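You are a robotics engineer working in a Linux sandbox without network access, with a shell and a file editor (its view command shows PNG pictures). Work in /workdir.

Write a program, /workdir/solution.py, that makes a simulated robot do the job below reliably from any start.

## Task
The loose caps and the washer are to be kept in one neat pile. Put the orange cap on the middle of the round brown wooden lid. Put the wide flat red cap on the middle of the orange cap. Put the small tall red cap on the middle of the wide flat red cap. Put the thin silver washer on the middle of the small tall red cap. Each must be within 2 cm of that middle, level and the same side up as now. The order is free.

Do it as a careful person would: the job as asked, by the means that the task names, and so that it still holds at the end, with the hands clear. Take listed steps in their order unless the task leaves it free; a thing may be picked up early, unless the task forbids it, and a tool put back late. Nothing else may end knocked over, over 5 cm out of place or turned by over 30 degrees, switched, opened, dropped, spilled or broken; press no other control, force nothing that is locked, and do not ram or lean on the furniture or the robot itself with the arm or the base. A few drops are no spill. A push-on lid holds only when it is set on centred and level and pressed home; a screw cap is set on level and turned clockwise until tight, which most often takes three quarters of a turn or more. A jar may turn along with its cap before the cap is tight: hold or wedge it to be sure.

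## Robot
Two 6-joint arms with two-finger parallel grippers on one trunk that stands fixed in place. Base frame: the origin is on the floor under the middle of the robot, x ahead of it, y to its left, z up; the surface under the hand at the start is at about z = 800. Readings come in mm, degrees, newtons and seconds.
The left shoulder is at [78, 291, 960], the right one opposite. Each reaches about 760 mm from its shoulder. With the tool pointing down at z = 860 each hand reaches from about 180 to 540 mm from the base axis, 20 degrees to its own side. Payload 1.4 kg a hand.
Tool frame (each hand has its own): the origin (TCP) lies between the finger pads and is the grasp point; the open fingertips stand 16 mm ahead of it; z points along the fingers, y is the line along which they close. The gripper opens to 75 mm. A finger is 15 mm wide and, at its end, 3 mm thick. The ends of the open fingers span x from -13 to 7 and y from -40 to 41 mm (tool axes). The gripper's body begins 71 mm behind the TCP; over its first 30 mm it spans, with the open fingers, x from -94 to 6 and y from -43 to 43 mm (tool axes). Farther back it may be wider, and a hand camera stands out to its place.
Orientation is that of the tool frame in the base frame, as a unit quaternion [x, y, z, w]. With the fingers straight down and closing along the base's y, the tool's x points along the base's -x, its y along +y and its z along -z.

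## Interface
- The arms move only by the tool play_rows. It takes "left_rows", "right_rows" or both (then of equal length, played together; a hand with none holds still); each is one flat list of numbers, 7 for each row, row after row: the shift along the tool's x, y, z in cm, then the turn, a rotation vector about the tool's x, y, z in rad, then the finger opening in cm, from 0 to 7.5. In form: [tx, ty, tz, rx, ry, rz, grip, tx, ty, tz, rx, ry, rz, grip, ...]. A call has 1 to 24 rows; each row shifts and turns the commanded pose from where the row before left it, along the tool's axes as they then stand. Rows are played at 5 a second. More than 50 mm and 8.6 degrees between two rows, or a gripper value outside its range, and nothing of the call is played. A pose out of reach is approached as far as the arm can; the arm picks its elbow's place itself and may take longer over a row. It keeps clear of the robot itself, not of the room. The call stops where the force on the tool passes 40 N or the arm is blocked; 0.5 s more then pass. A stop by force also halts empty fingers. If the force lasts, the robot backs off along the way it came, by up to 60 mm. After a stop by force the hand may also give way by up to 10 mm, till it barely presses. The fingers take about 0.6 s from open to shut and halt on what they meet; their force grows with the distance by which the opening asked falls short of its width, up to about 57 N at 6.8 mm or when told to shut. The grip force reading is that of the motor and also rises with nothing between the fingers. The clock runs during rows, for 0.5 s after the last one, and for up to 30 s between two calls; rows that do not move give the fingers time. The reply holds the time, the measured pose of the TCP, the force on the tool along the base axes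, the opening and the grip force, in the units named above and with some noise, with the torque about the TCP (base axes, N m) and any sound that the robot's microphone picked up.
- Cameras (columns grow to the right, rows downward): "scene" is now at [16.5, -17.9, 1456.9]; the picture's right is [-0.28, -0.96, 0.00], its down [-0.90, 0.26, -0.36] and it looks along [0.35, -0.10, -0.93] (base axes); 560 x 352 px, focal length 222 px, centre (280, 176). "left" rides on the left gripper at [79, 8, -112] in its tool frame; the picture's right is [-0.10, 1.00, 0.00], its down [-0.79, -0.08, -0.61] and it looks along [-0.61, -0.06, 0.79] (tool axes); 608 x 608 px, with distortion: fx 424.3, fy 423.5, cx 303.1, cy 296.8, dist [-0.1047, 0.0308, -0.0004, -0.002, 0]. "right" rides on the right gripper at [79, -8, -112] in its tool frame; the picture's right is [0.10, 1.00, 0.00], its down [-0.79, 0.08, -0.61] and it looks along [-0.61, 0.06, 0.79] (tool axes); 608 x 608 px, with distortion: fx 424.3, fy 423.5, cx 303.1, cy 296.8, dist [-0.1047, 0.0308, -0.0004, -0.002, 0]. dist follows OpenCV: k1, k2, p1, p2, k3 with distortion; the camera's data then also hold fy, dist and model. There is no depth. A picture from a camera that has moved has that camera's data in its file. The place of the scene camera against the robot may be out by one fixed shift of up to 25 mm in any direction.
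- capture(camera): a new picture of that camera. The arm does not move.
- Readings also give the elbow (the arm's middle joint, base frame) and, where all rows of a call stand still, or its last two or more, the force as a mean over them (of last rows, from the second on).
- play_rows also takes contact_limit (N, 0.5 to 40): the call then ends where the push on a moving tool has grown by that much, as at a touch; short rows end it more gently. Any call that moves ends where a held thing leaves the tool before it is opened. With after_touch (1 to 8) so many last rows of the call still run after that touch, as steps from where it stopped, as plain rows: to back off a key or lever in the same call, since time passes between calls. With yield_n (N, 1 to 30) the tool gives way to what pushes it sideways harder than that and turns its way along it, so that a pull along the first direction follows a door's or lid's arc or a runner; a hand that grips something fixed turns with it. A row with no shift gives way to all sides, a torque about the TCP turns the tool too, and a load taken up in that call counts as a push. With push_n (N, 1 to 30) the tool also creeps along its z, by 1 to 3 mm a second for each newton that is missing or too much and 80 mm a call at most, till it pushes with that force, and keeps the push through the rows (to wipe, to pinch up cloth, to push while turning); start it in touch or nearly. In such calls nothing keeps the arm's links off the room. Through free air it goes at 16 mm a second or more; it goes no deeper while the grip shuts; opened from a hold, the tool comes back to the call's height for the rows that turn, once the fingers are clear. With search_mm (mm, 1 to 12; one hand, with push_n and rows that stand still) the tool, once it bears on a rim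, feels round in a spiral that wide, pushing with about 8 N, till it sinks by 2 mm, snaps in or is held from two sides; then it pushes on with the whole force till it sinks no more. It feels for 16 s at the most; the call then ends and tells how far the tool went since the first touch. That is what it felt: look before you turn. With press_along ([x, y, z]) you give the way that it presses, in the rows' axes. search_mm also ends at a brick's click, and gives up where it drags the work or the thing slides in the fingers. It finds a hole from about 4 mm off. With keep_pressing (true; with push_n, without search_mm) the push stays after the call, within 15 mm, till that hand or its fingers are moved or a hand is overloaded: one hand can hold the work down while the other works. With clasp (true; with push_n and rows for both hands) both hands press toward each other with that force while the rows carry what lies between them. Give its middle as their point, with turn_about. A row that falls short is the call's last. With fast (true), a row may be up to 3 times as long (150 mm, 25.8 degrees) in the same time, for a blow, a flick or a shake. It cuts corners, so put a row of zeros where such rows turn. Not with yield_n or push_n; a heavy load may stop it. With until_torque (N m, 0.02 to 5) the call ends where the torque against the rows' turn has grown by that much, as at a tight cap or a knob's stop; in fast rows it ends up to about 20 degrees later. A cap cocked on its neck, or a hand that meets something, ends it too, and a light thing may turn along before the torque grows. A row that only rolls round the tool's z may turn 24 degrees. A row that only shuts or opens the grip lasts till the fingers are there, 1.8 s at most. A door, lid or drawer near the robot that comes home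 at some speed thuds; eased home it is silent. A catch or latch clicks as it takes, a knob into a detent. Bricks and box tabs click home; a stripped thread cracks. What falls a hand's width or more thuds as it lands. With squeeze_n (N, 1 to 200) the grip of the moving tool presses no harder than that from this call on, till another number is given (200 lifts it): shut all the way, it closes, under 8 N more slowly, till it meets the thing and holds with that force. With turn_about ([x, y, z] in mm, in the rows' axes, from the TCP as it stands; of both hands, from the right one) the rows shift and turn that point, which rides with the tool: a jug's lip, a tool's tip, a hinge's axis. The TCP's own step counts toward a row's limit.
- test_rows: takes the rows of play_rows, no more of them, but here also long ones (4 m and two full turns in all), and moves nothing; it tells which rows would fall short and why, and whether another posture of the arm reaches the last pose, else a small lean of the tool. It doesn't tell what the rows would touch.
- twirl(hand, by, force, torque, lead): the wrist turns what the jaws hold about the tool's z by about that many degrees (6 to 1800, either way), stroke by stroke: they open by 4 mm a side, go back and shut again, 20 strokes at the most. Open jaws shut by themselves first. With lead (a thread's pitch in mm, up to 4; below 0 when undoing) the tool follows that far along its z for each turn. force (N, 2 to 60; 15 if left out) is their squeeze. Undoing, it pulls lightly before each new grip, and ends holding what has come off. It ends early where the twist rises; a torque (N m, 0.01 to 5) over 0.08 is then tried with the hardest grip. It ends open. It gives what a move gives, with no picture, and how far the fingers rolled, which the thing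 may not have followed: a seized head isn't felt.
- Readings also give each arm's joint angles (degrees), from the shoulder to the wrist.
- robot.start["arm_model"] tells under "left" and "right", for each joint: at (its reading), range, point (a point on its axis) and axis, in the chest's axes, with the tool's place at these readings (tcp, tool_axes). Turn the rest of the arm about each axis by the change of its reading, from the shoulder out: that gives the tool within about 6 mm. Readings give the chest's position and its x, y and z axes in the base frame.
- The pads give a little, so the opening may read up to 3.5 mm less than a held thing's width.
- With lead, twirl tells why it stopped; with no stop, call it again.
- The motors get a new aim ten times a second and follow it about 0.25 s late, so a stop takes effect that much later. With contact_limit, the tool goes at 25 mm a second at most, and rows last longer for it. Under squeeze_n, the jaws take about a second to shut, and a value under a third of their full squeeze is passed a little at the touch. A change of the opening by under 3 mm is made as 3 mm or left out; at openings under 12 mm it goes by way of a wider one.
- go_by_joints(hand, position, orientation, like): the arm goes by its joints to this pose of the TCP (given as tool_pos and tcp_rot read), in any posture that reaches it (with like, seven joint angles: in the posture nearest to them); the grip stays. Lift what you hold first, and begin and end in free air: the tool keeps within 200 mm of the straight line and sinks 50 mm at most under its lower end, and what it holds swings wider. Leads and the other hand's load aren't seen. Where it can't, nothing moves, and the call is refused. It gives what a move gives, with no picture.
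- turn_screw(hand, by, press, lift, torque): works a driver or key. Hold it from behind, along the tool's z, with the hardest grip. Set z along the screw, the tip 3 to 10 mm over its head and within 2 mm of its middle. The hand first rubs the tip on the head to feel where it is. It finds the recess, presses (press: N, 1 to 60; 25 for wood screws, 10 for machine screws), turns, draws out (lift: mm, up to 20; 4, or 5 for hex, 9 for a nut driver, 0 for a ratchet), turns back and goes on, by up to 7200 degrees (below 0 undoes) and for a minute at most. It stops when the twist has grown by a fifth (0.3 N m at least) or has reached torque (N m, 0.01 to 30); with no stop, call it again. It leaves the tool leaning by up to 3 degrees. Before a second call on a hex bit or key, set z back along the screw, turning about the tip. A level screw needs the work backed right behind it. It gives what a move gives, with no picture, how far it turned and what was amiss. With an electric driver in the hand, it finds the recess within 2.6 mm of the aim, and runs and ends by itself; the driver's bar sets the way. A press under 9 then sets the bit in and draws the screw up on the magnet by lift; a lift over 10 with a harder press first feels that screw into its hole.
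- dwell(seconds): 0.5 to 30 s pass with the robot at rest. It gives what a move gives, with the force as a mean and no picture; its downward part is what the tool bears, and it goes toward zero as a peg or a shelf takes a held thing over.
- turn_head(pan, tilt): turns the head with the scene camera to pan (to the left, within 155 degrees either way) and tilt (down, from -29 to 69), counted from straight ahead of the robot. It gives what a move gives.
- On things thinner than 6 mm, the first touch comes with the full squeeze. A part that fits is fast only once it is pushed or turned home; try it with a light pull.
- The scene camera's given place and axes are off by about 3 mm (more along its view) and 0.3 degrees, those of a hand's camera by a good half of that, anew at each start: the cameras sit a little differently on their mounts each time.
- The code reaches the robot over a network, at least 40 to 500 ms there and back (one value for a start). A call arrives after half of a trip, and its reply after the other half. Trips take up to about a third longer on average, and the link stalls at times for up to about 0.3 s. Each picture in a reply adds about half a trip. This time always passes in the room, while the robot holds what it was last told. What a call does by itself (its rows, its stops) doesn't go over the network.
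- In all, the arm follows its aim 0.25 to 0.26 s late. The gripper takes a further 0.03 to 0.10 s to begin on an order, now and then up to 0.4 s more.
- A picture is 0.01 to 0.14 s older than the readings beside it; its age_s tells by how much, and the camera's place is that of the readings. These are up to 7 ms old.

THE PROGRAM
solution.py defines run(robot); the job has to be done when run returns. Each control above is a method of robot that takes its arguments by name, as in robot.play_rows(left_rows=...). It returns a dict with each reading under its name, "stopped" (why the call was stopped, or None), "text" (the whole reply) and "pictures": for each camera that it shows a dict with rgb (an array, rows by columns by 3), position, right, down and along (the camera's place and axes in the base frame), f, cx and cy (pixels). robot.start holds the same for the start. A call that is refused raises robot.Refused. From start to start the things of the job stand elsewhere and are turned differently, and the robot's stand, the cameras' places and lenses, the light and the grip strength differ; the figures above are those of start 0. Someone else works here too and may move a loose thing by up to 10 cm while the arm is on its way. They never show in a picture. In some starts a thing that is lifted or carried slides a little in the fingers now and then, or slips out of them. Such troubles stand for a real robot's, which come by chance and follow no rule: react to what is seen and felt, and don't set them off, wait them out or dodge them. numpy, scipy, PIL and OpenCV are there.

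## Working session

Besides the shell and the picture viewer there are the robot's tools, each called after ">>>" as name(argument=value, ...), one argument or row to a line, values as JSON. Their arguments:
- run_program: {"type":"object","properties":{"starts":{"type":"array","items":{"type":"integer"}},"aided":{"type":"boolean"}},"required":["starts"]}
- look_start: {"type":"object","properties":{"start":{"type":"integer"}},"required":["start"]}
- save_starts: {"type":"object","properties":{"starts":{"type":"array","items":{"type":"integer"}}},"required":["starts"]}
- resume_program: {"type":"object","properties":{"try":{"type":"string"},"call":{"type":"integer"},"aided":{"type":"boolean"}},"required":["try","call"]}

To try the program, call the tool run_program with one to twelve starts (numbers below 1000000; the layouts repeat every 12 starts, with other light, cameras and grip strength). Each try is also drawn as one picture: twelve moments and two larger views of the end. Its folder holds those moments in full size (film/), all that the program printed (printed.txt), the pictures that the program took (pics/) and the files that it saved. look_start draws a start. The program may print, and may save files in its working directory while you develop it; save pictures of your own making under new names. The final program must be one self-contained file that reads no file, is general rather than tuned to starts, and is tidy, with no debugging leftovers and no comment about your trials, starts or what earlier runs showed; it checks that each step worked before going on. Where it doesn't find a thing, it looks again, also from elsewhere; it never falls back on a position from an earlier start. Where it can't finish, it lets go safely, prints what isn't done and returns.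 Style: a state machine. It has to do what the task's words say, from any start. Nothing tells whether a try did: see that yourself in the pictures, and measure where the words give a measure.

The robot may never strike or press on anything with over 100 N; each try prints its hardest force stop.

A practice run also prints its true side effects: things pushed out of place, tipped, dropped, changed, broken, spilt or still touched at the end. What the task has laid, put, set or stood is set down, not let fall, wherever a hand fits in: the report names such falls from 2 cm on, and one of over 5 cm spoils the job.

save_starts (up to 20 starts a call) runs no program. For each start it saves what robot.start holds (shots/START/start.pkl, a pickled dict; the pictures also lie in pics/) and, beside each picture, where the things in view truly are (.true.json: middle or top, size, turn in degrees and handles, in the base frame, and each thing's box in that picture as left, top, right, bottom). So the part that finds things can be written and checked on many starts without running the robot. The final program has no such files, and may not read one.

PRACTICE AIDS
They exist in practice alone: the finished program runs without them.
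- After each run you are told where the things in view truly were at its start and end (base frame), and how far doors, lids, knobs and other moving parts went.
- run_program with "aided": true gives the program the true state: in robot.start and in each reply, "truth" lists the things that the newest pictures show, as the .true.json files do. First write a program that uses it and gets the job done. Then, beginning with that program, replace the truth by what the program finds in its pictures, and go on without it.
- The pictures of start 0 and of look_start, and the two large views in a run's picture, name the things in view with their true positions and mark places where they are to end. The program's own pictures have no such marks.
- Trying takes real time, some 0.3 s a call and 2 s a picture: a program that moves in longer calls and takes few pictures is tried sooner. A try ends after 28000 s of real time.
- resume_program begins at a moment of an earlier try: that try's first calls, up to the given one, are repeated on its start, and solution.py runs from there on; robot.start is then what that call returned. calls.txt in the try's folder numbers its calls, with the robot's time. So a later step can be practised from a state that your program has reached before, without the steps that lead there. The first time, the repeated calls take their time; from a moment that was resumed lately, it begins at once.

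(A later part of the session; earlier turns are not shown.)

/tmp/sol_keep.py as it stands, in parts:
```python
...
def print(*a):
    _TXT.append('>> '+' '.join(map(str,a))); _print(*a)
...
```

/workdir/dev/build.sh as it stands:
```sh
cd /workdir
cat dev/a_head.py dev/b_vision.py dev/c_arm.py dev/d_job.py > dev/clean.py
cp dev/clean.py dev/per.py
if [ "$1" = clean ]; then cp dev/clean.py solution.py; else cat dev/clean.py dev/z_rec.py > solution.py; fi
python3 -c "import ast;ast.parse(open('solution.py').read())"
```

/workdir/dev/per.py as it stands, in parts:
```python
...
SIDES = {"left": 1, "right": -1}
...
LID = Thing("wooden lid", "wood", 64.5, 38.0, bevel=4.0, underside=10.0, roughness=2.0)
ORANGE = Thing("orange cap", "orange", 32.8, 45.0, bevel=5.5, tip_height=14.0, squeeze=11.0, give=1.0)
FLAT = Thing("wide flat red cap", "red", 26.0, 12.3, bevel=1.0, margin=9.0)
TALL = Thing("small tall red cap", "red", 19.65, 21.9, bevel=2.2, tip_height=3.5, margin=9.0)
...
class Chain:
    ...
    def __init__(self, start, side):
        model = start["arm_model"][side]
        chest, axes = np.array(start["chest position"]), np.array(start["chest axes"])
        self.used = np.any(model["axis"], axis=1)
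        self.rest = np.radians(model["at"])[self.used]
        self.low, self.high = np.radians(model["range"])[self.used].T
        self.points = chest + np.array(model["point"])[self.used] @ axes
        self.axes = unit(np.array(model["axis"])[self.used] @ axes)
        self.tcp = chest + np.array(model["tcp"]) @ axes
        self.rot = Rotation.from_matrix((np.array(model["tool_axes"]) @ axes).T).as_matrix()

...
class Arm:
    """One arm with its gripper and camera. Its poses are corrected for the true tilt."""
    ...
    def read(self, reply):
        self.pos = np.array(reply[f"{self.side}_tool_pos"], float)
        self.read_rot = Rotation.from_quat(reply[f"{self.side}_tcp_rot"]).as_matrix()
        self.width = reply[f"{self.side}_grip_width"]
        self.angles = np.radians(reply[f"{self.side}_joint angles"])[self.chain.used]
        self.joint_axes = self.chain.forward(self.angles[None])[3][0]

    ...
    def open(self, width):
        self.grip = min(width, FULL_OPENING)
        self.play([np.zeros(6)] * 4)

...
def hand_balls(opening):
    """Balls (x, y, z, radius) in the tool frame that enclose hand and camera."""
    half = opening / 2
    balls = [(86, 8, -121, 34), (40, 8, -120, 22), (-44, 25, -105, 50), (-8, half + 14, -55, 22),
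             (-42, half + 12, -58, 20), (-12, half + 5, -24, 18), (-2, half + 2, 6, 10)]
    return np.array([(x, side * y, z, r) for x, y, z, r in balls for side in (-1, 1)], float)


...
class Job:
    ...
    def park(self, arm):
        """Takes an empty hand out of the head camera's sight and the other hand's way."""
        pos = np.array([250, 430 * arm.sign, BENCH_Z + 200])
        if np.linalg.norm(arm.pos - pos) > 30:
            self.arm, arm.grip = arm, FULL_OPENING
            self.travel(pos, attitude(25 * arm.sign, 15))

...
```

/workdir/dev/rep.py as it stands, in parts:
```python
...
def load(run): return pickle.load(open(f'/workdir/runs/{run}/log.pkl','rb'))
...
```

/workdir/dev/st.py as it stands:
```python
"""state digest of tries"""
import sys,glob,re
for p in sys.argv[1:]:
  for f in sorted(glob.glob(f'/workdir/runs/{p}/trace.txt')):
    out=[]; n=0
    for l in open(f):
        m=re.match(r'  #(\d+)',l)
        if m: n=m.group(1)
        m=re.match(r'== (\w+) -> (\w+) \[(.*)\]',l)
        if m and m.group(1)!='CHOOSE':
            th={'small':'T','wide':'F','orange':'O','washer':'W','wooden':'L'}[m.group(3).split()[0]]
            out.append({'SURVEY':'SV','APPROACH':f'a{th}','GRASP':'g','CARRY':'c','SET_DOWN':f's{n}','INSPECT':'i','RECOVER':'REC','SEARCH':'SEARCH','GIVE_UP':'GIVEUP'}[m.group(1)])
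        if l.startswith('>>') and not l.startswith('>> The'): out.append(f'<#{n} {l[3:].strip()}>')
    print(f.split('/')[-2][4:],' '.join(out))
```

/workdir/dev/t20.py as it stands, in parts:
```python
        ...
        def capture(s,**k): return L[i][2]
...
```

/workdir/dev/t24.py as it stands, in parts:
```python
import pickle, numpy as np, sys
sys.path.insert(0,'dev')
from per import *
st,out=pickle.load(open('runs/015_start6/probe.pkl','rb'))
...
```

View /workdir/runs/020_start9039/film.png

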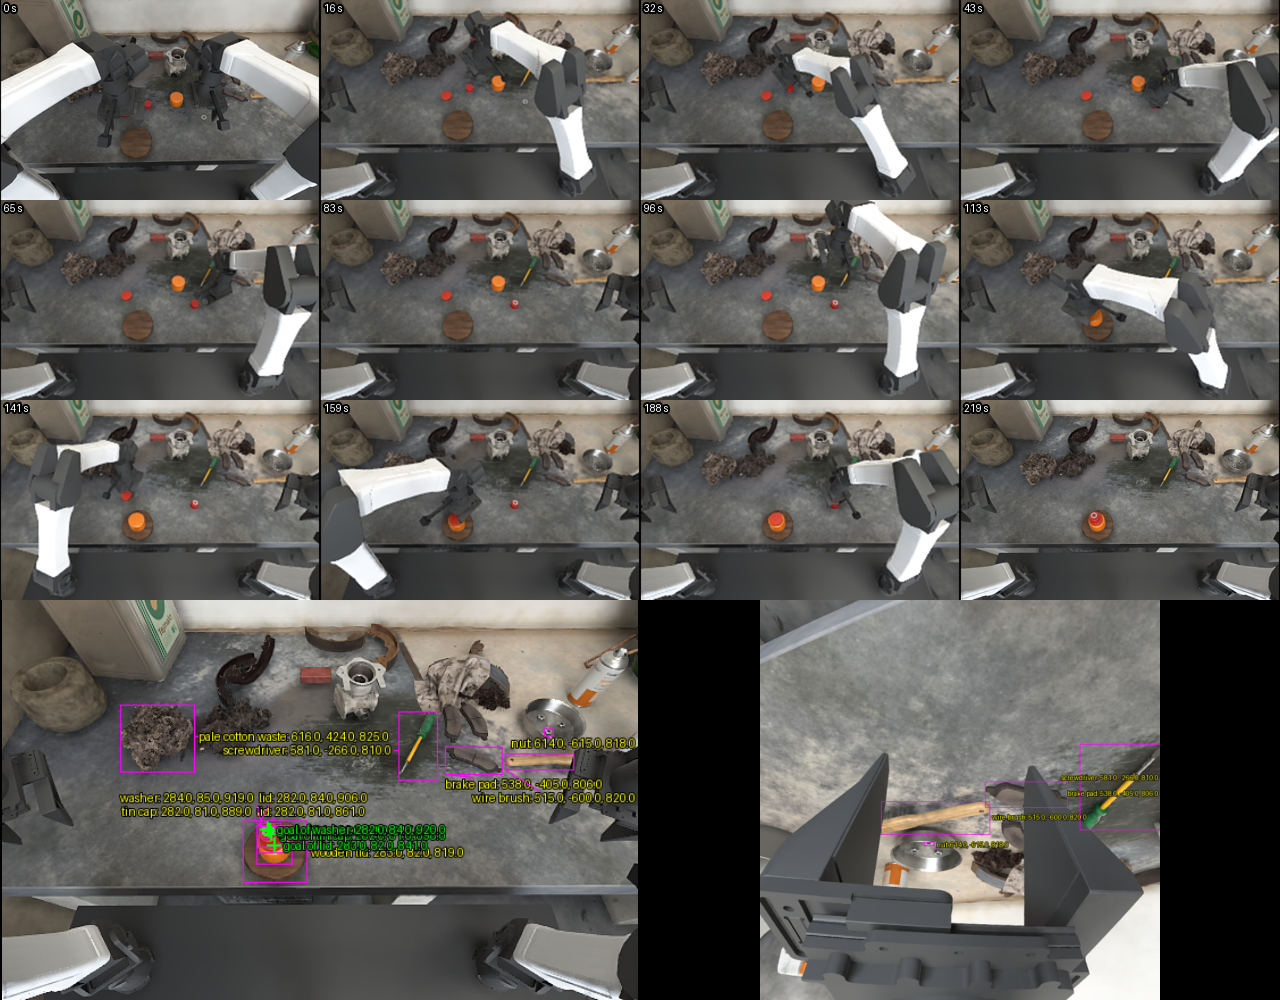

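View /workdir/runs/020_start4800/film.png

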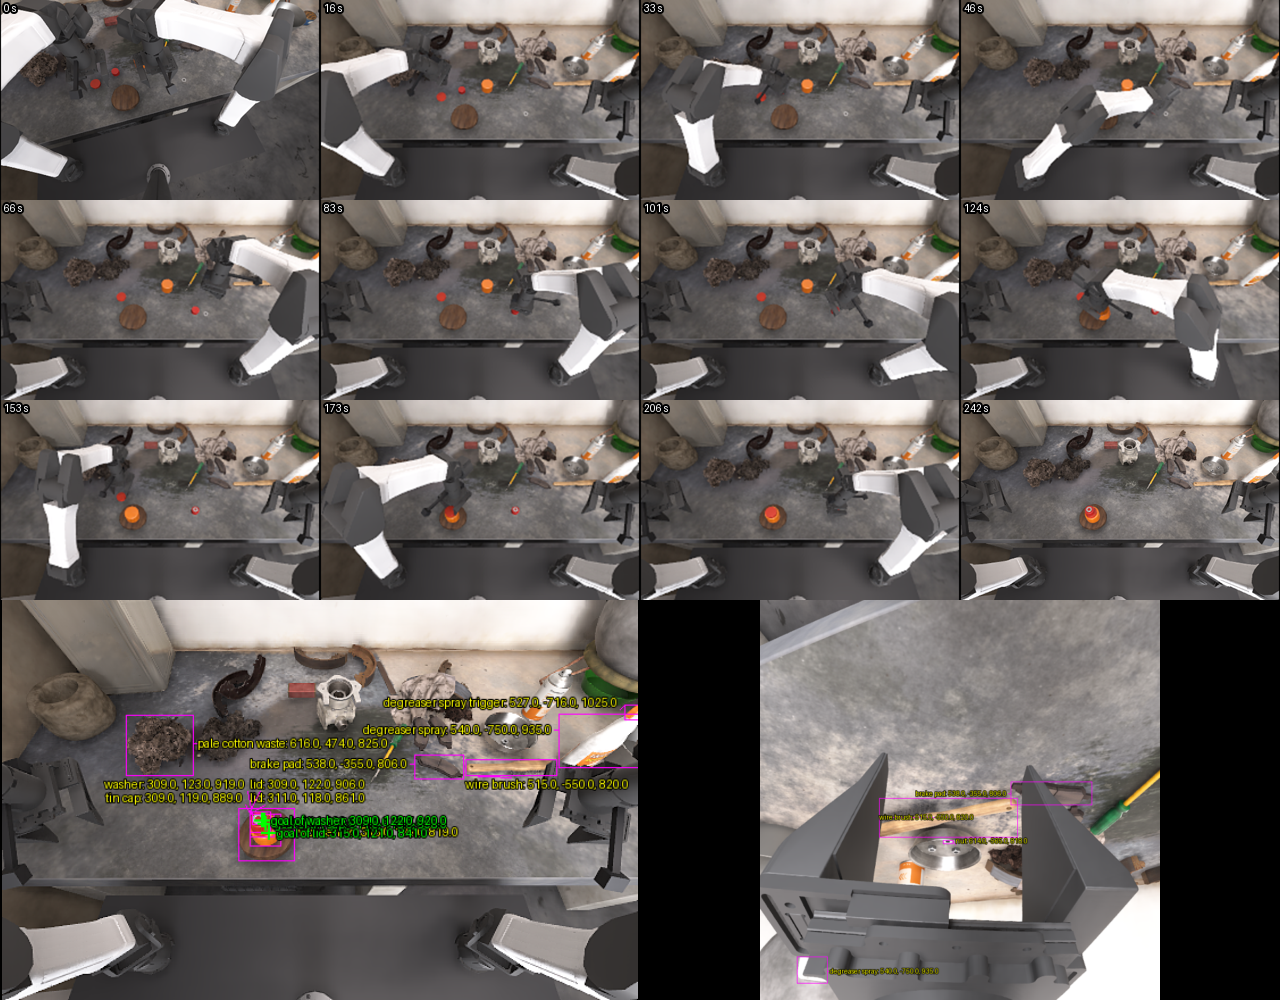

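```bash
cd /workdir; ls runs/020_start9039 runs/020_start9039/pics | tr '\n' ' ' | cut -c1-1500; echo; grep -n -i 'left the tool' runs/020_start9039/calls.txt | cut -c1-300; md5sum solution.py
```

```text
runs/020_start9039: calls.txt film film.png pics printed.txt solution.py  runs/020_start9039/pics: 000_left.json 000_left.png 000_right.json 000_right.png 000_scene.json 000_scene.png 005_scene.json 005_scene.png 008_right.json 008_right.png 010_right.json 010_right.png 012_right.json 012_right.png 026_right.json 026_right.png 029_right.json 029_right.png 031_right.json 031_right.png 042_right.json 042_right.png 045_right.json 045_right.png 047_right.json 047_right.png 058_right.json 058_right.png 067_scene.json 067_scene.png 070_right.json 070_right.png 072_right.json 072_right.png 075_right.json 075_right.png 077_right.json 077_right.png 079_right.json 079_right.png 086_right.json 086_right.png 089_right.json 089_right.png 091_right.json 091_right.png 101_right.json 101_right.png 106_left.json 106_left.png 108_left.json 108_left.png 111_left.json 111_left.png 121_left.json 121_left.png 123_left.json 123_left.png 125_left.json 125_left.png 137_left.json 137_left.png 141_right.json 141_right.png 143_right.json 143_right.png 145_right.json 145_right.png 157_right.json 157_right.png 160_right.json 160_right.png 162_right.json 162_right.png 171_right.json 171_right.png 

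8dcf4c66a2f24179cbf9b6c4be28be85  solution.py
```

```bash
cd /workdir; sed -n '1,400p' runs/020_start4800/calls.txt | cut -c1-110 | sed -n '24,50p'; ls runs/020_start4800/pics/*.png | sed 's/.*\///' | head -20 | tr '\n' ' '; cat dev/tl.py
```

```text
24 42.2 s capture
25 44.4 s play_rows
26 44.6 s capture
27 45.8 s play_rows
28 46.7 s play_rows
29 47.7 s play_rows
30 48.6 s play_rows
31 50.4 s play_rows
32 51.9 s play_rows
33 58.1 s play_rows
34 60.5 s play_rows
35 66.0 s play_rows
36 67.5 s play_rows
37 67.9 s capture
38 69.9 s play_rows
39 70.2 s capture
40 72.6 s play_rows
41 72.9 s capture
42 74.1 s play_rows
43 75.0 s play_rows
44 76.0 s play_rows
45 76.9 s play_rows
46 77.8 s play_rows
47 78.8 s play_rows
48 82.0 s play_rows
49 83.2 s play_rows
50 83.4 s capture
000_left.png 000_right.png 000_scene.png 005_scene.png 008_left.png 010_left.png 012_left.png 026_left.png 030_left.png 032_left.png 047_right.png 049_right.png 052_right.png 063_right.png 066_right.png 069_right.png 080_right.png 082_right.png 085_right.png 087_right.png import sys,pickle,numpy as np
N={130:'LID',66:'ORANGE',53:'FLAT',40:'TALL',24:'WASHER'}
for run in sys.argv[1:]:
    L=pickle.load(open(f'/workdir/runs/{run}/log.pkl','rb')); last={}; print(run)
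    for i,(n,k,o) in enumerate(L):
        for t in o.get('truth') or []:
            if t['name'] in('lid','wooden lid','tin cap','washer') and int(t['size'][0]) in N:
                nm=N[int(t['size'][0])]; st=(*t['centre'],t.get('tilt'),t['yaw'])
                if nm not in last or np.abs(np.subtract(st,last[nm]))[:4].max()>=1:
                    print(f'  #{i} {nm}',st); last[nm]=st
```

```bash
cd /workdir; cp solution.py /tmp/final_solution.py; sh dev/build.sh; md5sum /tmp/final_solution.py dev/clean.py
```

```text
8dcf4c66a2f24179cbf9b6c4be28be85  /tmp/final_solution.py
8dcf4c66a2f24179cbf9b6c4be28be85  dev/clean.py
```

>>> run_program(
  starts=[4800],
  aided=true,
)

```text
start 4800: the program ran to its end; ended at 235 s after 152 calls; force stops 0; side effects: none; picture: runs/021_start4800/film.png
truly, at the start (base frame, mm): lid middle [500.0, -50.0, 823.0], turned -90.0 degrees; wooden lid middle [315.0, 65.0, 819.0], turned 80.0 degrees; tin cap middle [440.0, 200.0, 806.0], turned -90.0 degrees; lid middle [480.0, 90.0, 811.0], turned -90.0 degrees; washer middle [342.0, -246.0, 801.0], turned 25.0 degrees; plaster chip middle [576.0, 349.0, 802.0], turned -60.0 degrees; oily cotton waste middle [639.0, 273.0, 819.0]; flake of brake lining middle [548.0, 396.0, 801.0], turned -82.0 degrees; brake pad middle [538.0, -355.0, 806.0], turned -120.0 degrees; screwdriver middle [581.0, -216.0, 810.0], turned 150.0 degrees
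truly, at the end (base frame, mm): lid middle [314.0, 64.0, 861.0], turned -63.0 degrees; wooden lid middle [315.0, 65.0, 819.0], turned 80.0 degrees; tin cap middle [312.0, 64.0, 889.0], turned -119.0 degrees; lid middle [314.0, 69.0, 906.0], turned -59.0 degrees; washer middle [312.0, 68.0, 919.0], turned 58.0 degrees; brake pad middle [538.0, -355.0, 806.0], turned -120.0 degrees; wire brush middle [515.0, -550.0, 820.0], turned -86.0 degrees; degreaser spray trigger middle [527.0, -716.0, 1025.0], turned to -0.0 degrees (shut 0.0, open 20.0); pale cotton waste middle [616.0, 474.0, 825.0]; nut middle [614.0, -565.0, 818.0], turned -50.0 degrees
truly, parts that move: degreaser spray trigger turns from 0 (shut) to 20 (open) degrees: -0 at the start, -0 to -0 on the way, -0 at the end
The orange cap is on the wooden lid, 1 mm off centre.
The wide flat red cap is on the orange cap, 2 mm off centre.
The small tall red cap is on the wide flat red cap, 6 mm off centre.
The washer is on the small tall red cap, 5 mm off centre.
```

```bash
cd /workdir; sed -n '17,24p' runs/020_start4800/calls.txt; cat > solution.py <<'E'
def run(robot):
    s=robot.start
    for h in ('left','right'):
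        print(h, s.get(h+'_tool_pos'), 'elbow', s.get(h+'_elbow'))
    r=robot.capture(camera='scene')
    print([(t['name'],t['centre']) for t in r.get('truth',[]) if t['name']=='wooden lid'])
E
python3 - <<'E'
import cv2,json,numpy as np
ims=[]
for n in ['012_left','026_left','030_left','032_left','047_right','049_right']:
    im=cv2.imread(f'/workdir/runs/020_start4800/pics/{n}.png'); d=json.load(open(f'/workdir/runs/020_start4800/pics/{n}.json'))
    print(n,np.round(d['position']))
    im=cv2.resize(im,(400,400)); cv2.putText(im,n,(5,20),0,.6,(0,255,0),2); ims.append(im)
cv2.imwrite('/tmp/m.png',np.vstack([np.hstack(ims[:3]),np.hstack(ims[3:])]))
E
```

```text
17 28.9 s play_rows
18 29.9 s play_rows
19 33.2 s play_rows
20 34.4 s play_rows
21 34.6 s capture
22 40.6 s play_rows
23 42.0 s play_rows
24 42.2 s capture
012_left [384. 185. 896.]
026_left [383. 184. 883.]
030_left [ 232. -122.  908.]
032_left [260. -96. 885.]
047_right [ 360. -345. 1050.]
049_right [ 325. -312.  971.]
```

>>> resume_program(
  try="020_start4800",
  call=21,
  aided=true,
)

```text
start 4800: the program ran to its end; ended at 35 s after 1 calls; force stops 0; side effects: motor oil/cap is still touched; picture: runs/022_start4800/film.png
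truly, at the start (base frame, mm): lid middle [500.0, -50.0, 823.0], turned -90.0 degrees; wooden lid middle [315.0, 65.0, 819.0], turned 80.0 degrees; tin cap middle [440.0, 200.0, 806.0], turned -90.0 degrees; lid middle [480.0, 90.0, 811.0], turned -90.0 degrees; washer middle [342.0, -246.0, 801.0], turned 25.0 degrees; plaster chip middle [576.0, 349.0, 802.0], turned -60.0 degrees; oily cotton waste middle [639.0, 273.0, 819.0]; flake of brake lining middle [548.0, 396.0, 801.0], turned -82.0 degrees; brake pad middle [538.0, -355.0, 806.0], turned -120.0 degrees; screwdriver middle [581.0, -216.0, 810.0], turned 150.0 degrees
truly, at the end (base frame, mm): lid middle [500.0, -50.0, 823.0], turned -90.0 degrees; wooden lid middle [315.0, 65.0, 819.0], turned 80.0 degrees; tin cap middle [440.0, 200.0, 806.0], turned -90.0 degrees; lid middle [478.0, 89.0, 825.0], turned -90.0 degrees; washer middle [342.0, -246.0, 801.0], turned 25.0 degrees; oily cotton waste middle [639.0, 273.0, 819.0]; valve body middle [711.0, -65.0, 841.0], turned -70.0 degrees; flanged cup middle [711.0, -65.0, 905.0], turned -82.0 degrees; wire brush middle [515.0, -550.0, 820.0], turned -86.0 degrees; brake pad middle [538.0, -355.0, 806.0], turned -120.0 degrees; screwdriver middle [581.0, -216.0, 810.0], turned 150.0 degrees; sanding block middle [850.0, 50.0, 813.0], turned -90.0 degrees; degreaser spray trigger middle [527.0, -716.0, 1025.0], turned to -0.0 degrees (shut 0.0, open 20.0); pale cotton waste middle [616.0, 474.0, 825.0]; brakeshoe middle [862.0, 245.0, 843.0], turned -34.0 degrees; brakeshoe middle [831.0, 296.0, 820.0], turned 74.0 degrees
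truly, parts that move: degreaser spray trigger turns from 0 (shut) to 20 (open) degrees: -0 at the start, -0 to -0 on the way, -0 at the end
left [473.6, 90.0, 836.2] elbow [197.0, 238.0, 1190.1]
right [250.4, -430.8, 999.9] elbow [27.9, -278.1, 1217.1]
[('wooden lid', [315.0, 65.0, 819.0])]
```

>>> resume_program(
  try="020_start4800",
  call=32,
  aided=true,
)

```text
start 4800: the program ran to its end; ended at 52 s after 1 calls; force stops 0; side effects: none; picture: runs/023_start4800/film.png
truly, at the start (base frame, mm): lid middle [500.0, -50.0, 823.0], turned -90.0 degrees; wooden lid middle [315.0, 65.0, 819.0], turned 80.0 degrees; tin cap middle [440.0, 200.0, 806.0], turned -90.0 degrees; lid middle [480.0, 90.0, 811.0], turned -90.0 degrees; washer middle [342.0, -246.0, 801.0], turned 25.0 degrees; plaster chip middle [576.0, 349.0, 802.0], turned -60.0 degrees; oily cotton waste middle [639.0, 273.0, 819.0]; flake of brake lining middle [548.0, 396.0, 801.0], turned -82.0 degrees; brake pad middle [538.0, -355.0, 806.0], turned -120.0 degrees; screwdriver middle [581.0, -216.0, 810.0], turned 150.0 degrees
truly, at the end (base frame, mm): lid middle [500.0, -50.0, 823.0], turned -90.0 degrees; wooden lid middle [315.0, 65.0, 819.0], turned 80.0 degrees; tin cap middle [440.0, 200.0, 806.0], turned -90.0 degrees; lid middle [355.0, -190.0, 811.0], turned -92.0 degrees; washer middle [342.0, -246.0, 801.0], turned 25.0 degrees; brake pad middle [538.0, -355.0, 806.0], turned -120.0 degrees; screwdriver middle [581.0, -216.0, 810.0], turned 150.0 degrees; brake pad middle [665.0, -328.0, 806.0], turned 173.0 degrees; wire brush middle [515.0, -550.0, 820.0], turned -86.0 degrees; brake pad middle [672.0, -392.0, 806.0], turned -168.0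 degrees; flanged cup middle [711.0, -65.0, 905.0], turned -82.0 degrees; valve body middle [711.0, -65.0, 841.0], turned -70.0 degrees; degreaser spray trigger middle [527.0, -716.0, 1025.0], turned to -0.0 degrees (shut 0.0, open 20.0); nut middle [614.0, -565.0, 818.0], turned -50.0 degrees; degreaser spray middle [540.0, -750.0, 935.0], turned -70.0 degrees
truly, parts that move: degreaser spray trigger turns from 0 (shut) to 20 (open) degrees: -0 at the start, -0 to -0 on the way, -0 at the end
left [349.8, -192.0, 871.0] elbow [165.8, 107.9, 1133.0]
right [250.7, -431.3, 1000.3] elbow [28.1, -278.3, 1217.1]
[('wooden lid', [315.0, 65.0, 819.0])]
```

>>> resume_program(
  try="020_start4800",
  call=36,
  aided=true,
)

```text
start 4800: the program ran to its end; ended at 68 s after 1 calls; force stops 0; side effects: none; picture: runs/024_start4800/film.png
truly, at the start (base frame, mm): lid middle [500.0, -50.0, 823.0], turned -90.0 degrees; wooden lid middle [315.0, 65.0, 819.0], turned 80.0 degrees; tin cap middle [440.0, 200.0, 806.0], turned -90.0 degrees; lid middle [480.0, 90.0, 811.0], turned -90.0 degrees; washer middle [342.0, -246.0, 801.0], turned 25.0 degrees; plaster chip middle [576.0, 349.0, 802.0], turned -60.0 degrees; oily cotton waste middle [639.0, 273.0, 819.0]; flake of brake lining middle [548.0, 396.0, 801.0], turned -82.0 degrees; brake pad middle [538.0, -355.0, 806.0], turned -120.0 degrees; screwdriver middle [581.0, -216.0, 810.0], turned 150.0 degrees
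truly, at the end (base frame, mm): lid middle [500.0, -50.0, 823.0], turned -90.0 degrees; wooden lid middle [315.0, 121.0, 819.0], turned 79.0 degrees; tin cap middle [440.0, 200.0, 806.0], turned -90.0 degrees; lid middle [355.0, -190.0, 811.0], turned -92.0 degrees; washer middle [342.0, -246.0, 801.0], turned 25.0 degrees; brake pad middle [538.0, -355.0, 806.0], turned -120.0 degrees; screwdriver middle [581.0, -216.0, 810.0], turned 150.0 degrees; brake pad middle [665.0, -328.0, 806.0], turned 173.0 degrees; brake pad middle [672.0, -392.0, 806.0], turned -168.0 degrees; wire brush middle [515.0, -550.0, 820.0], turned -86.0 degrees; flanged cup middle [711.0, -65.0, 905.0], turned -82.0 degrees; pale cotton waste middle [616.0, 474.0, 825.0]; valve body middle [711.0, -65.0, 841.0], turned -70.0 degrees; steel parts dish middle [640.0, -580.0, 821.0], turned -90.0 degrees; brown cotton waste middle [758.0, -436.0, 812.0]; wiping rag middle [797.0, -342.0, 831.0], its own corners [[682.0, -262.0, 801.0], [744.0, -394.0, 823.0], [872.0, -466.0, 850.0], [840.0, -250.0, 801.0]], 62% lying open
truly, parts that move: degreaser spray trigger turns from 0 (shut) to 20 (open) degrees: -0 at the start, -0 to -0 on the way, -0 at the end
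left [248.6, 430.2, 996.5] elbow [24.8, 274.9, 1216.0]
right [380.1, -268.0, 935.9] elbow [151.1, -280.3, 1214.1]
[('wooden lid', [315.0, 121.0, 819.0])]
```

>>> resume_program(
  try="020_start4800",
  call=33,
  aided=true,
)

```text
start 4800: the program ran to its end; ended at 59 s after 1 calls; force stops 0; side effects: none; picture: runs/025_start4800/film.png
truly, at the start (base frame, mm): lid middle [500.0, -50.0, 823.0], turned -90.0 degrees; wooden lid middle [315.0, 65.0, 819.0], turned 80.0 degrees; tin cap middle [440.0, 200.0, 806.0], turned -90.0 degrees; lid middle [480.0, 90.0, 811.0], turned -90.0 degrees; washer middle [342.0, -246.0, 801.0], turned 25.0 degrees; plaster chip middle [576.0, 349.0, 802.0], turned -60.0 degrees; oily cotton waste middle [639.0, 273.0, 819.0]; flake of brake lining middle [548.0, 396.0, 801.0], turned -82.0 degrees; brake pad middle [538.0, -355.0, 806.0], turned -120.0 degrees; screwdriver middle [581.0, -216.0, 810.0], turned 150.0 degrees
truly, at the end (base frame, mm): lid middle [500.0, -50.0, 823.0], turned -90.0 degrees; wooden lid middle [315.0, 121.0, 819.0], turned 79.0 degrees; tin cap middle [440.0, 200.0, 806.0], turned -90.0 degrees; lid middle [355.0, -190.0, 811.0], turned -92.0 degrees; washer middle [342.0, -246.0, 801.0], turned 25.0 degrees; wire brush middle [515.0, -550.0, 820.0], turned -86.0 degrees; brake pad middle [538.0, -355.0, 806.0], turned -120.0 degrees; degreaser spray trigger middle [527.0, -716.0, 1025.0], turned to -0.0 degrees (shut 0.0, open 20.0); pale cotton waste middle [616.0, 474.0, 825.0]; oily cotton waste middle [639.0, 273.0, 819.0]; nut middle [614.0, -565.0, 818.0], turned -50.0 degrees; degreaser spray middle [540.0, -750.0, 935.0], turned -70.0 degrees
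truly, parts that move: degreaser spray trigger turns from 0 (shut) to 20 (open) degrees: -0 at the start, -0 to -0 on the way, -0 at the end
left [262.9, 335.2, 978.7] elbow [-19.2, 282.9, 1204.0]
right [250.8, -431.4, 1000.3] elbow [28.1, -278.3, 1217.1]
[('wooden lid', [315.0, 121.0, 819.0])]
```

>>> resume_program(
  try="020_start4800",
  call=34,
  aided=true,
)

```text
start 4800: the program ran to its end; ended at 61 s after 1 calls; force stops 0; side effects: none; picture: runs/026_start4800/film.png
truly, at the start (base frame, mm): lid middle [500.0, -50.0, 823.0], turned -90.0 degrees; wooden lid middle [315.0, 65.0, 819.0], turned 80.0 degrees; tin cap middle [440.0, 200.0, 806.0], turned -90.0 degrees; lid middle [480.0, 90.0, 811.0], turned -90.0 degrees; washer middle [342.0, -246.0, 801.0], turned 25.0 degrees; plaster chip middle [576.0, 349.0, 802.0], turned -60.0 degrees; oily cotton waste middle [639.0, 273.0, 819.0]; flake of brake lining middle [548.0, 396.0, 801.0], turned -82.0 degrees; brake pad middle [538.0, -355.0, 806.0], turned -120.0 degrees; screwdriver middle [581.0, -216.0, 810.0], turned 150.0 degrees
truly, at the end (base frame, mm): lid middle [500.0, -50.0, 823.0], turned -90.0 degrees; wooden lid middle [315.0, 121.0, 819.0], turned 79.0 degrees; tin cap middle [440.0, 200.0, 806.0], turned -90.0 degrees; lid middle [355.0, -190.0, 811.0], turned -92.0 degrees; washer middle [342.0, -246.0, 801.0], turned 25.0 degrees; wire brush middle [515.0, -550.0, 820.0], turned -86.0 degrees; brake pad middle [538.0, -355.0, 806.0], turned -120.0 degrees; degreaser spray trigger middle [527.0, -716.0, 1025.0], turned to -0.0 degrees (shut 0.0, open 20.0); pale cotton waste middle [616.0, 474.0, 825.0]; nut middle [614.0, -565.0,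 818.0], turned -50.0 degrees; degreaser spray middle [540.0, -750.0, 935.0], turned -70.0 degrees
truly, parts that move: degreaser spray trigger turns from 0 (shut) to 20 (open) degrees: -0 at the start, -0 to -0 on the way, -0 at the end
left [248.5, 429.9, 996.2] elbow [24.8, 274.9, 1216.0]
right [250.8, -431.4, 1000.4] elbow [28.1, -278.3, 1217.1]
[('wooden lid', [315.0, 121.0, 819.0])]
```

```bash
cd /workdir; python3 dev/st.py '021_*'; python3 dev/tl.py 021_start4800 | head -20; grep -A12 '== SET_DOWN -> CHOOSE' runs/021_start4800/trace.txt | head -14 | cut -c1-140; grep -B8 -m1 '== SET_DOWN -> CHOOSE' runs/021_start4800/trace.txt | cut -c1-140; grep -m3 plan runs/021_start4800/trace.txt
```

```text
start4800 SV aT g c s33 aW g c s63 i aO g c s88 i aF g c s118 i aT g c s148 i
021_start4800
  #0 ORANGE (500.0, -50.0, 823.0, 0, -90.0)
  #0 LID (315.0, 65.0, 819.0, 0, 80.0)
  #0 FLAT (440.0, 200.0, 806.0, 0, -90.0)
  #0 TALL (480.0, 90.0, 811.0, 0, -90.0)
  #0 WASHER (342.0, -246.0, 801.0, 0, 25.0)
  #19 TALL (478.0, 88.0, 811.0, 0, -89.0)
  #20 TALL (479.0, 87.0, 826.0, 0, -89.0)
  #22 TALL (331.0, -218.0, 833.0, 3, -91.0)
  #23 TALL (330.0, -217.0, 839.0, 3, -91.0)
  #25 TALL (364.0, -211.0, 855.0, 3, -92.0)
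  #27 TALL (354.0, -188.0, 819.0, 3, -92.0)
  #29 TALL (353.0, -187.0, 815.0, 3, -92.0)
  #30 TALL (354.0, -187.0, 814.0, 3, -92.0)
  #31 TALL (354.0, -186.0, 814.0, 3, -92.0)
  #32 TALL (355.0, -187.0, 811.0, 0, -92.0)
  #49 WASHER (341.0, -246.0, 801.0, 0, 26.0)
  #50 WASHER (342.0, -245.0, 812.0, 0, 26.0)
  #52 WASHER (341.0, -246.0, 837.0, 0, 26.0)
  #53 WASHER (357.0, -189.0, 837.0, 0, 25.0)
== SET_DOWN -> CHOOSE [small tall red cap]
== CHOOSE -> APPROACH [washer]
    plan right lean 0 yaw 70.1 goal [ 354.  -192.8  831.6] small tall red cap
  #34 t59.4 l n24 [260.0, 352.2, 985.4] w 74.8 gf 0.0 Fz -4.1 
  #35 t61.6 l n7 [247.9, 428.7, 999.6] w 74.8 gf 0.0 Fz -1.5 
      err [-2.1 -1.3 -0.4] [-0.8 -0.   0.2] 
  #36 t67.2 r n24 [376.8, -273.9, 938.9] w 40.1 gf 0.1 Fz -2.1 
  #37 t68.7 r n4 [382.5, -265.6, 935.9] w 40.1 gf 0.1 Fz -0.9 
      err [-0.6 -0.   2.7] [ 0.3  0.  -0. ] 
  #38 capture {'camera': 'right'}
    stack small tall red cap seen []
    fit washer [ 343.1 -234.2  795.1] d [ 0.3  4.  -4.9] 1.00 1.00
  #39 t71.1 r n5 [344.4, -234.9, 856.1] w 40.1 gf 0.1 Fz 1.5 
--
  #29 t48.2 l n1 [347.0, -186.7, 836.5] w 38.8 gf 14.5 Fz -0.7 
      err [-1.8  1.  -2.1] [ 0.4  0.2 -0.2] 
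  #30 t49.2 l n1 [348.1, -186.8, 835.6] w 38.8 gf 14.9 Fz 1.1 
      err [ 1.1 -0.1  2.6] [-0.2 -0.1  0.2] 
  #31 t50.2 l n1 [348.0, -186.3, 835.6] w 38.8 gf 14.6 Fz -0.5 
  #32 t51.7 l n4 [348.0, -186.3, 835.6] w 51.7 gf 0.0 Fz -1.5 
  #33 t53.3 l n4 [349.4, -187.7, 875.3] w 51.7 gf 0.0 Fz -2.4 
      err [ 1.4 -1.4  1.3] [-0.  -0.1 -0.1] 
== SET_DOWN -> CHOOSE [small tall red cap]
    plan left lean 35 yaw -40.4 goal [ 350. -180.  800.] washer
    plan left lean 35 yaw -41.9 goal [ 350. -180.  800.] washer
    plan right lean 0 yaw 70.1 goal [ 354.  -192.8  831.6] small tall red cap
```

```bash
cd /workdir; cp /tmp/final_solution.py solution.py; cat >> solution.py <<'E'


def run(robot):
    class P:
        Refused=robot.Refused
        start=dict(robot.start)
        def __getattr__(s,n):
            def g(**k):
                o=getattr(robot,n)(**k)
                a=j.arms[0]; a.read(o)
                b=hand_balls(75); c=a.pos+b[:,:3]@a.read_rot.T
                print(o['t'],a.pos.round(),'lowest part z',round((c[:,2]-b[:,3]).min()),'F',o['left_contact_force'],[t['centre'] for t in o.get('truth',[]) if t['name']=='wooden lid'])
                return o
            return g
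    import pickle
    first=pickle.load(open('/workdir/runs/021_start4800/log.pkl','rb'))[0][2] if False else None
    st=P.start
    st['pictures']={h:robot.capture(camera=h)['pictures'][h] for h in SIDES}
    if 'arm_model' not in st: st['arm_model']=ARM_MODEL
    j=Job(P()); Arm.MAX_ROWS=2
    j.places={LID:np.array([315,65,800.]),TALL:np.array([355,-190,800.]),ORANGE:np.array([500,-50,800.]),FLAT:np.array([440,200,800.])}
    j.park(j.arms[0])
E
python3 - <<'E'
import pickle,numpy as np,json
m=pickle.load(open('/workdir/runs/021_start4800/log.pkl','rb'))[0][2]['arm_model']
s=open('/workdir/solution.py').read().replace("    import pickle\n    first=pickle.load(open('/workdir/runs/021_start4800/log.pkl','rb'))[0][2] if False else None\n","")
open('/workdir/solution.py','w').write(s+'\nARM_MODEL='+json.dumps(m,default=lambda a:np.asarray(a).tolist())+'\n')
E
python3 -c "import solution"
```

```text
Traceback (most recent call last):
  File "<string>", line 1, in <module>
    import solution
  File "/workdir/solution.py", line 1345, in <module>
    ARM_MODEL={"left": {"at": [30.03, 13.99, 0.0, 83.77, 82.11, 89.59, 29.85], "range": [[-148.0, 173.0], [-88.0, 118.0], [0.0, 0.0], [2.0, 175.0], [-88.0, 88.0], [2.0, 178.0], [-118.0, 118.0]], "point": [[60.0, 300.0, -40.9], [77.3, 290.0, 0.0], [77.3, 290.0, 0.0], [132.6, 258.0, 256.2], [349.7, 132.5, 282.5], [384.1, 112.7, 208.6], [349.8, 132.2, 173.2]], "axis": [[0.0, 0.0, -1.0], [0.5004, 0.8658, 0.0], [0.0, 0.0, 0.0], [0.5004, 0.8658, 0.0], [0.5004, 0.8658, 0.0], [0.8658, -0.5004, 0.0022], [0.0016, 0.0072, 1.0]], "slides": [false, false, false, false, false, false, false], "tcp": [305.6, 131.4, 42.3], "tool_axes": [[-1.0, 0.0031, 0.0016], [0.0031, 1.0, -0.0072], [-0.0016, -0.0072, -1.0]]}, "right": {"at": [41.02, 10.63, 0.0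, 87.84, 81.05, 89.57, 40.97], "range": [[-148.0, 173.0], [-88.0, 118.0], [0.0, 0.0], [2.0, 175.0], [-88.0, 88.0], [2.0, 178.0], [-118.0, 118.0]], "point": [[60.0, -300.0, -40.9], [75.1, -286.9, 0.0], [75.1, -286.9, 0.0], [111.8, -254.9, 259.5], [301.3, -90.1, 282.7], [331.6, -63.7, 209.0], [301.9, -89.3, 173.4]], "axis": [[0.0, 0.0, 1.0], [-0.6563, 0.7545, 0.0], [0.0, 0.0, 0.0], [-0.6563, 0.7545, 0.0], [-0.6563, 0.7545, 0.0], [-0.7545, -0.6563, -0.0084], [0.0014, 0.0111, -0.9999]], "slides": [false, false, false, false, false, false, false], "tcp": [258.1, -87.8, 42.4], "tool_axes": [[-1.0, -0.0008, -0.0014], [-0.0008, 0.9999, 0.0111], [0.0014, 0.0111, -0.9999]]}}
                                                                                                                                                                                                                                                                                                                                                                                                                                                                                                                                                       ^^^^^
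NameError: name 'false' is not defined. Did you mean: 'False'?
```

>>> resume_program(
  try="020_start4800",
  call=32,
  aided=true,
)

```text
start 4800: the program crashed; ended at 52 s after 0 calls; force stops 0; side effects: none; picture: runs/027_start4800/film.png
truly, at the start (base frame, mm): lid middle [500.0, -50.0, 823.0], turned -90.0 degrees; wooden lid middle [315.0, 65.0, 819.0], turned 80.0 degrees; tin cap middle [440.0, 200.0, 806.0], turned -90.0 degrees; lid middle [480.0, 90.0, 811.0], turned -90.0 degrees; washer middle [342.0, -246.0, 801.0], turned 25.0 degrees; plaster chip middle [576.0, 349.0, 802.0], turned -60.0 degrees; oily cotton waste middle [639.0, 273.0, 819.0]; flake of brake lining middle [548.0, 396.0, 801.0], turned -82.0 degrees; brake pad middle [538.0, -355.0, 806.0], turned -120.0 degrees; screwdriver middle [581.0, -216.0, 810.0], turned 150.0 degrees
truly, at the end (base frame, mm): lid middle [500.0, -50.0, 823.0], turned -90.0 degrees; wooden lid middle [315.0, 65.0, 819.0], turned 80.0 degrees; lid middle [355.0, -190.0, 811.0], turned -92.0 degrees; washer middle [342.0, -246.0, 801.0], turned 25.0 degrees; brake pad middle [538.0, -355.0, 806.0], turned -120.0 degrees; screwdriver middle [581.0, -216.0, 810.0], turned 150.0 degrees; brake pad middle [665.0, -328.0, 806.0], turned 173.0 degrees; wire brush middle [515.0, -550.0, 820.0], turned -86.0 degrees; brake pad middle [672.0, -392.0, 806.0], turned -168.0 degrees; flanged cup middle [711.0, -65.0, 905.0], turned -82.0 degrees; valve body middle [711.0, -65.0, 841.0], turned -70.0 degrees; degreaser spray trigger middle [527.0, -716.0, 1025.0], turned to -0.0 degrees (shut 0.0, open 20.0); nut middle [614.0, -565.0, 818.0], turned -50.0 degrees; degreaser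 spray middle [540.0, -750.0, 935.0], turned -70.0 degrees
truly, parts that move: degreaser spray trigger turns from 0 (shut) to 20 (open) degrees: -0 at the start, -0 to -0 on the way, -0 at the end
raceback (most recent call last):
  File "<frozen runpy>", line 203, in _run_module_as_main
  File "<frozen runpy>", line 88, in _run_code
          ~~~~~~~~~~~~~~^^^^^^^^^^^^^^^
  File "<frozen runpy>", line 294, in run_path
  File "<frozen runpy>", line 98, in _run_module_code
  File "<frozen runpy>", line 88, in _run_code
  File "solution.py", line 1345, in <module>
    ARM_MODEL={"left": {"at": [30.03, 13.99, 0.0, 83.77, 82.11, 89.59, 29.85], "range": [[-148.0, 173.0], [-88.0, 118.0], [0.0, 0.0], [2.0, 175.0], [-88.0, 88.0], [2.0, 178.0], [-118.0, 118.0]], "point": [[60.0, 300.0, -40.9], [77.3, 290.0, 0.0], [77.3, 290.0, 0.0], [132.6, 258.0, 256.2], [349.7, 132.5, 282.5], [384.1, 112.7, 208.6], [349.8, 132.2, 173.2]], "axis": [[0.0, 0.0, -1.0], [0.5004, 0.8658, 0.0], [0.0, 0.0, 0.0], [0.5004, 0.8658, 0.0], [0.5004, 0.8658, 0.0], [0.8658, -0.5004, 0.0022], [0.0016, 0.0072, 1.0]], "slides": [false, false, false, false, false, false, false], "tcp": [305.6, 131.4, 42.3], "tool_axes": [[-1.0, 0.0031, 0.0016], [0.0031, 1.0, -0.0072], [-0.0016, -0.0072, -1.0]]}, "right": {"at": [41.02, 10.63, 0.0, 87.84, 81.05, 89.57, 40.97], "range": [[-148.0, 173.0], [-88.0, 118.0], [0.0, 0.0], [2.0, 175.0], [-88.0, 88.0], [2.0, 178.0], [-118.0, 118.0]], "point": [[60.0, -300.0, -40.9], [75.1, -286.9, 0.0], [75.1, -286.9, 0.0], [111.8, -254.9, 259.5], [301.3, -90.1, 282.7], [331.6, -63.7, 209.0], [301.9, -89.3, 173.4]], "axis": [[0.0, 0.0, 1.0], [-0.6563, 0.7545, 0.0], [0.0, 0.0, 0.0], [-0.6563, 0.7545, 0.0], [-0.6563, 0.7545, 0.0], [-0.7545, -0.6563, -0.0084], [0.0014, 0.0111, -0.9999]], "slides":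 [false, false, false, false, false, false, false], "tcp": [258.1, -87.8, 42.4], "tool_axes": [[-1.0, -0.0008, -0.0014], [-0.0008, 0.9999, 0.0111], [0.0014, 0.0111, -0.9999]]}}
                                                                                                                                                                                                                                                                                                                                                                                                                                                                                                                                                       ^^^^^
NameError: name 'false' is not defined. Did you mean: 'False'?
```

```bash
cd /workdir; sed -i 's/^ARM_MODEL=/false=False\nARM_MODEL=/' solution.py; python3 -c "import solution" 2>&1 | tail -1 | cut -c1-200
```

```text
(no output)
```

>>> resume_program(
  try="020_start4800",
  call=32,
  aided=true,
)

```text
start 4800: the program ran to its end; ended at 71 s after 18 calls; force stops 0; side effects: none; picture: runs/028_start4800/film.png
truly, at the start (base frame, mm): lid middle [500.0, -50.0, 823.0], turned -90.0 degrees; wooden lid middle [315.0, 65.0, 819.0], turned 80.0 degrees; tin cap middle [440.0, 200.0, 806.0], turned -90.0 degrees; lid middle [480.0, 90.0, 811.0], turned -90.0 degrees; washer middle [342.0, -246.0, 801.0], turned 25.0 degrees; plaster chip middle [576.0, 349.0, 802.0], turned -60.0 degrees; oily cotton waste middle [639.0, 273.0, 819.0]; flake of brake lining middle [548.0, 396.0, 801.0], turned -82.0 degrees; brake pad middle [538.0, -355.0, 806.0], turned -120.0 degrees; screwdriver middle [581.0, -216.0, 810.0], turned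 150.0 degrees
truly, at the end (base frame, mm): lid middle [500.0, -50.0, 823.0], turned -90.0 degrees; wooden lid middle [315.0, 65.0, 819.0], turned 80.0 degrees; tin cap middle [440.0, 200.0, 806.0], turned -90.0 degrees; lid middle [355.0, -190.0, 811.0], turned -92.0 degrees; washer middle [342.0, -246.0, 801.0], turned 25.0 degrees; wire brush middle [515.0, -550.0, 820.0], turned -86.0 degrees; brake pad middle [538.0, -355.0, 806.0], turned -120.0 degrees; degreaser spray trigger middle [527.0, -716.0, 1025.0], turned to -0.0 degrees (shut 0.0, open 20.0); pale cotton waste middle [616.0, 474.0, 825.0]; nut middle [614.0, -565.0, 818.0], turned -50.0 degrees; degreaser spray middle [540.0, -750.0, 935.0], turned -70.0 degrees; oily cotton waste middle [639.0, 273.0, 819.0]
truly, parts that move: degreaser spray trigger turns from 0 (shut) to 20 (open) degrees: -0 at the start, -0 to -0 on the way, -0 at the end
53.8 [ 351. -193.  882.] lowest part z 868 F [0.6, -0.7, -2.2] [[315.0, 65.0, 819.0]]
54.9 [ 352. -184.  895.] lowest part z 880 F [5.8, -12.2, 0.7] [[315.0, 65.0, 819.0]]
56.0 [ 346. -152.  895.] lowest part z 880 F [4.1, -7.6, 0.6] [[315.0, 65.0, 819.0]]
57.2 [ 338. -109.  897.] lowest part z 881 F [5.3, -7.8, -0.2] [[315.0, 65.0, 819.0]]
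58.3 [330. -58. 906.] lowest part z 889 F [3.6, -6.1, -0.8] [[315.0, 65.0, 819.0]]
59.4 [323.   0. 918.] lowest part z 901 F [2.8, -4.9, 0.1] [[315.0, 65.0, 819.0]]
60.6 [312.  62. 930.] lowest part z 912 F [3.6, -4.2, 1.8] [[315.0, 65.0, 819.0]]
61.9 [300. 128. 943.] lowest part z 925 F [-2.2, 0.1, -0.9] [[315.0, 65.0, 819.0]]
63.1 [289. 192. 956.] lowest part z 938 F [1.3, -3.0, 0.3] [[315.0, 65.0, 819.0]]
64.2 [280. 253. 965.] lowest part z 948 F [-1.7, -1.0, -3.3] [[315.0, 65.0, 819.0]]
65.3 [273. 308. 977.] lowest part z 960 F [0.4, -1.7, -0.2] [[315.0, 65.0, 819.0]]
66.5 [264. 354. 983.] lowest part z 966 F [-2.6, -1.4, -3.0] [[315.0, 65.0, 819.0]]
67.6 [258. 392. 989.] lowest part z 973 F [-1.7, -0.4, -1.5] [[315.0, 65.0, 819.0]]
68.8 [254. 417. 994.] lowest part z 977 F [-1.3, -2.4, -2.4] [[315.0, 65.0, 819.0]]
69.9 [253. 430. 996.] lowest part z 980 F [-1.4, -2.3, -2.4] [[315.0, 65.0, 819.0]]
70.8 [252. 431. 997.] lowest part z 981 F [-1.7, -2.3, -2.6] [[315.0, 65.0, 819.0]]
```

```bash
cd /workdir; sh dev/build.sh clean; md5sum solution.py /tmp/final_solution.py dev/v4/solution.py; wc -l solution.py
```

```text
8dcf4c66a2f24179cbf9b6c4be28be85  solution.py
8dcf4c66a2f24179cbf9b6c4be28be85  /tmp/final_solution.py
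8dcf4c66a2f24179cbf9b6c4be28be85  dev/v4/solution.py
1323 solution.py
```

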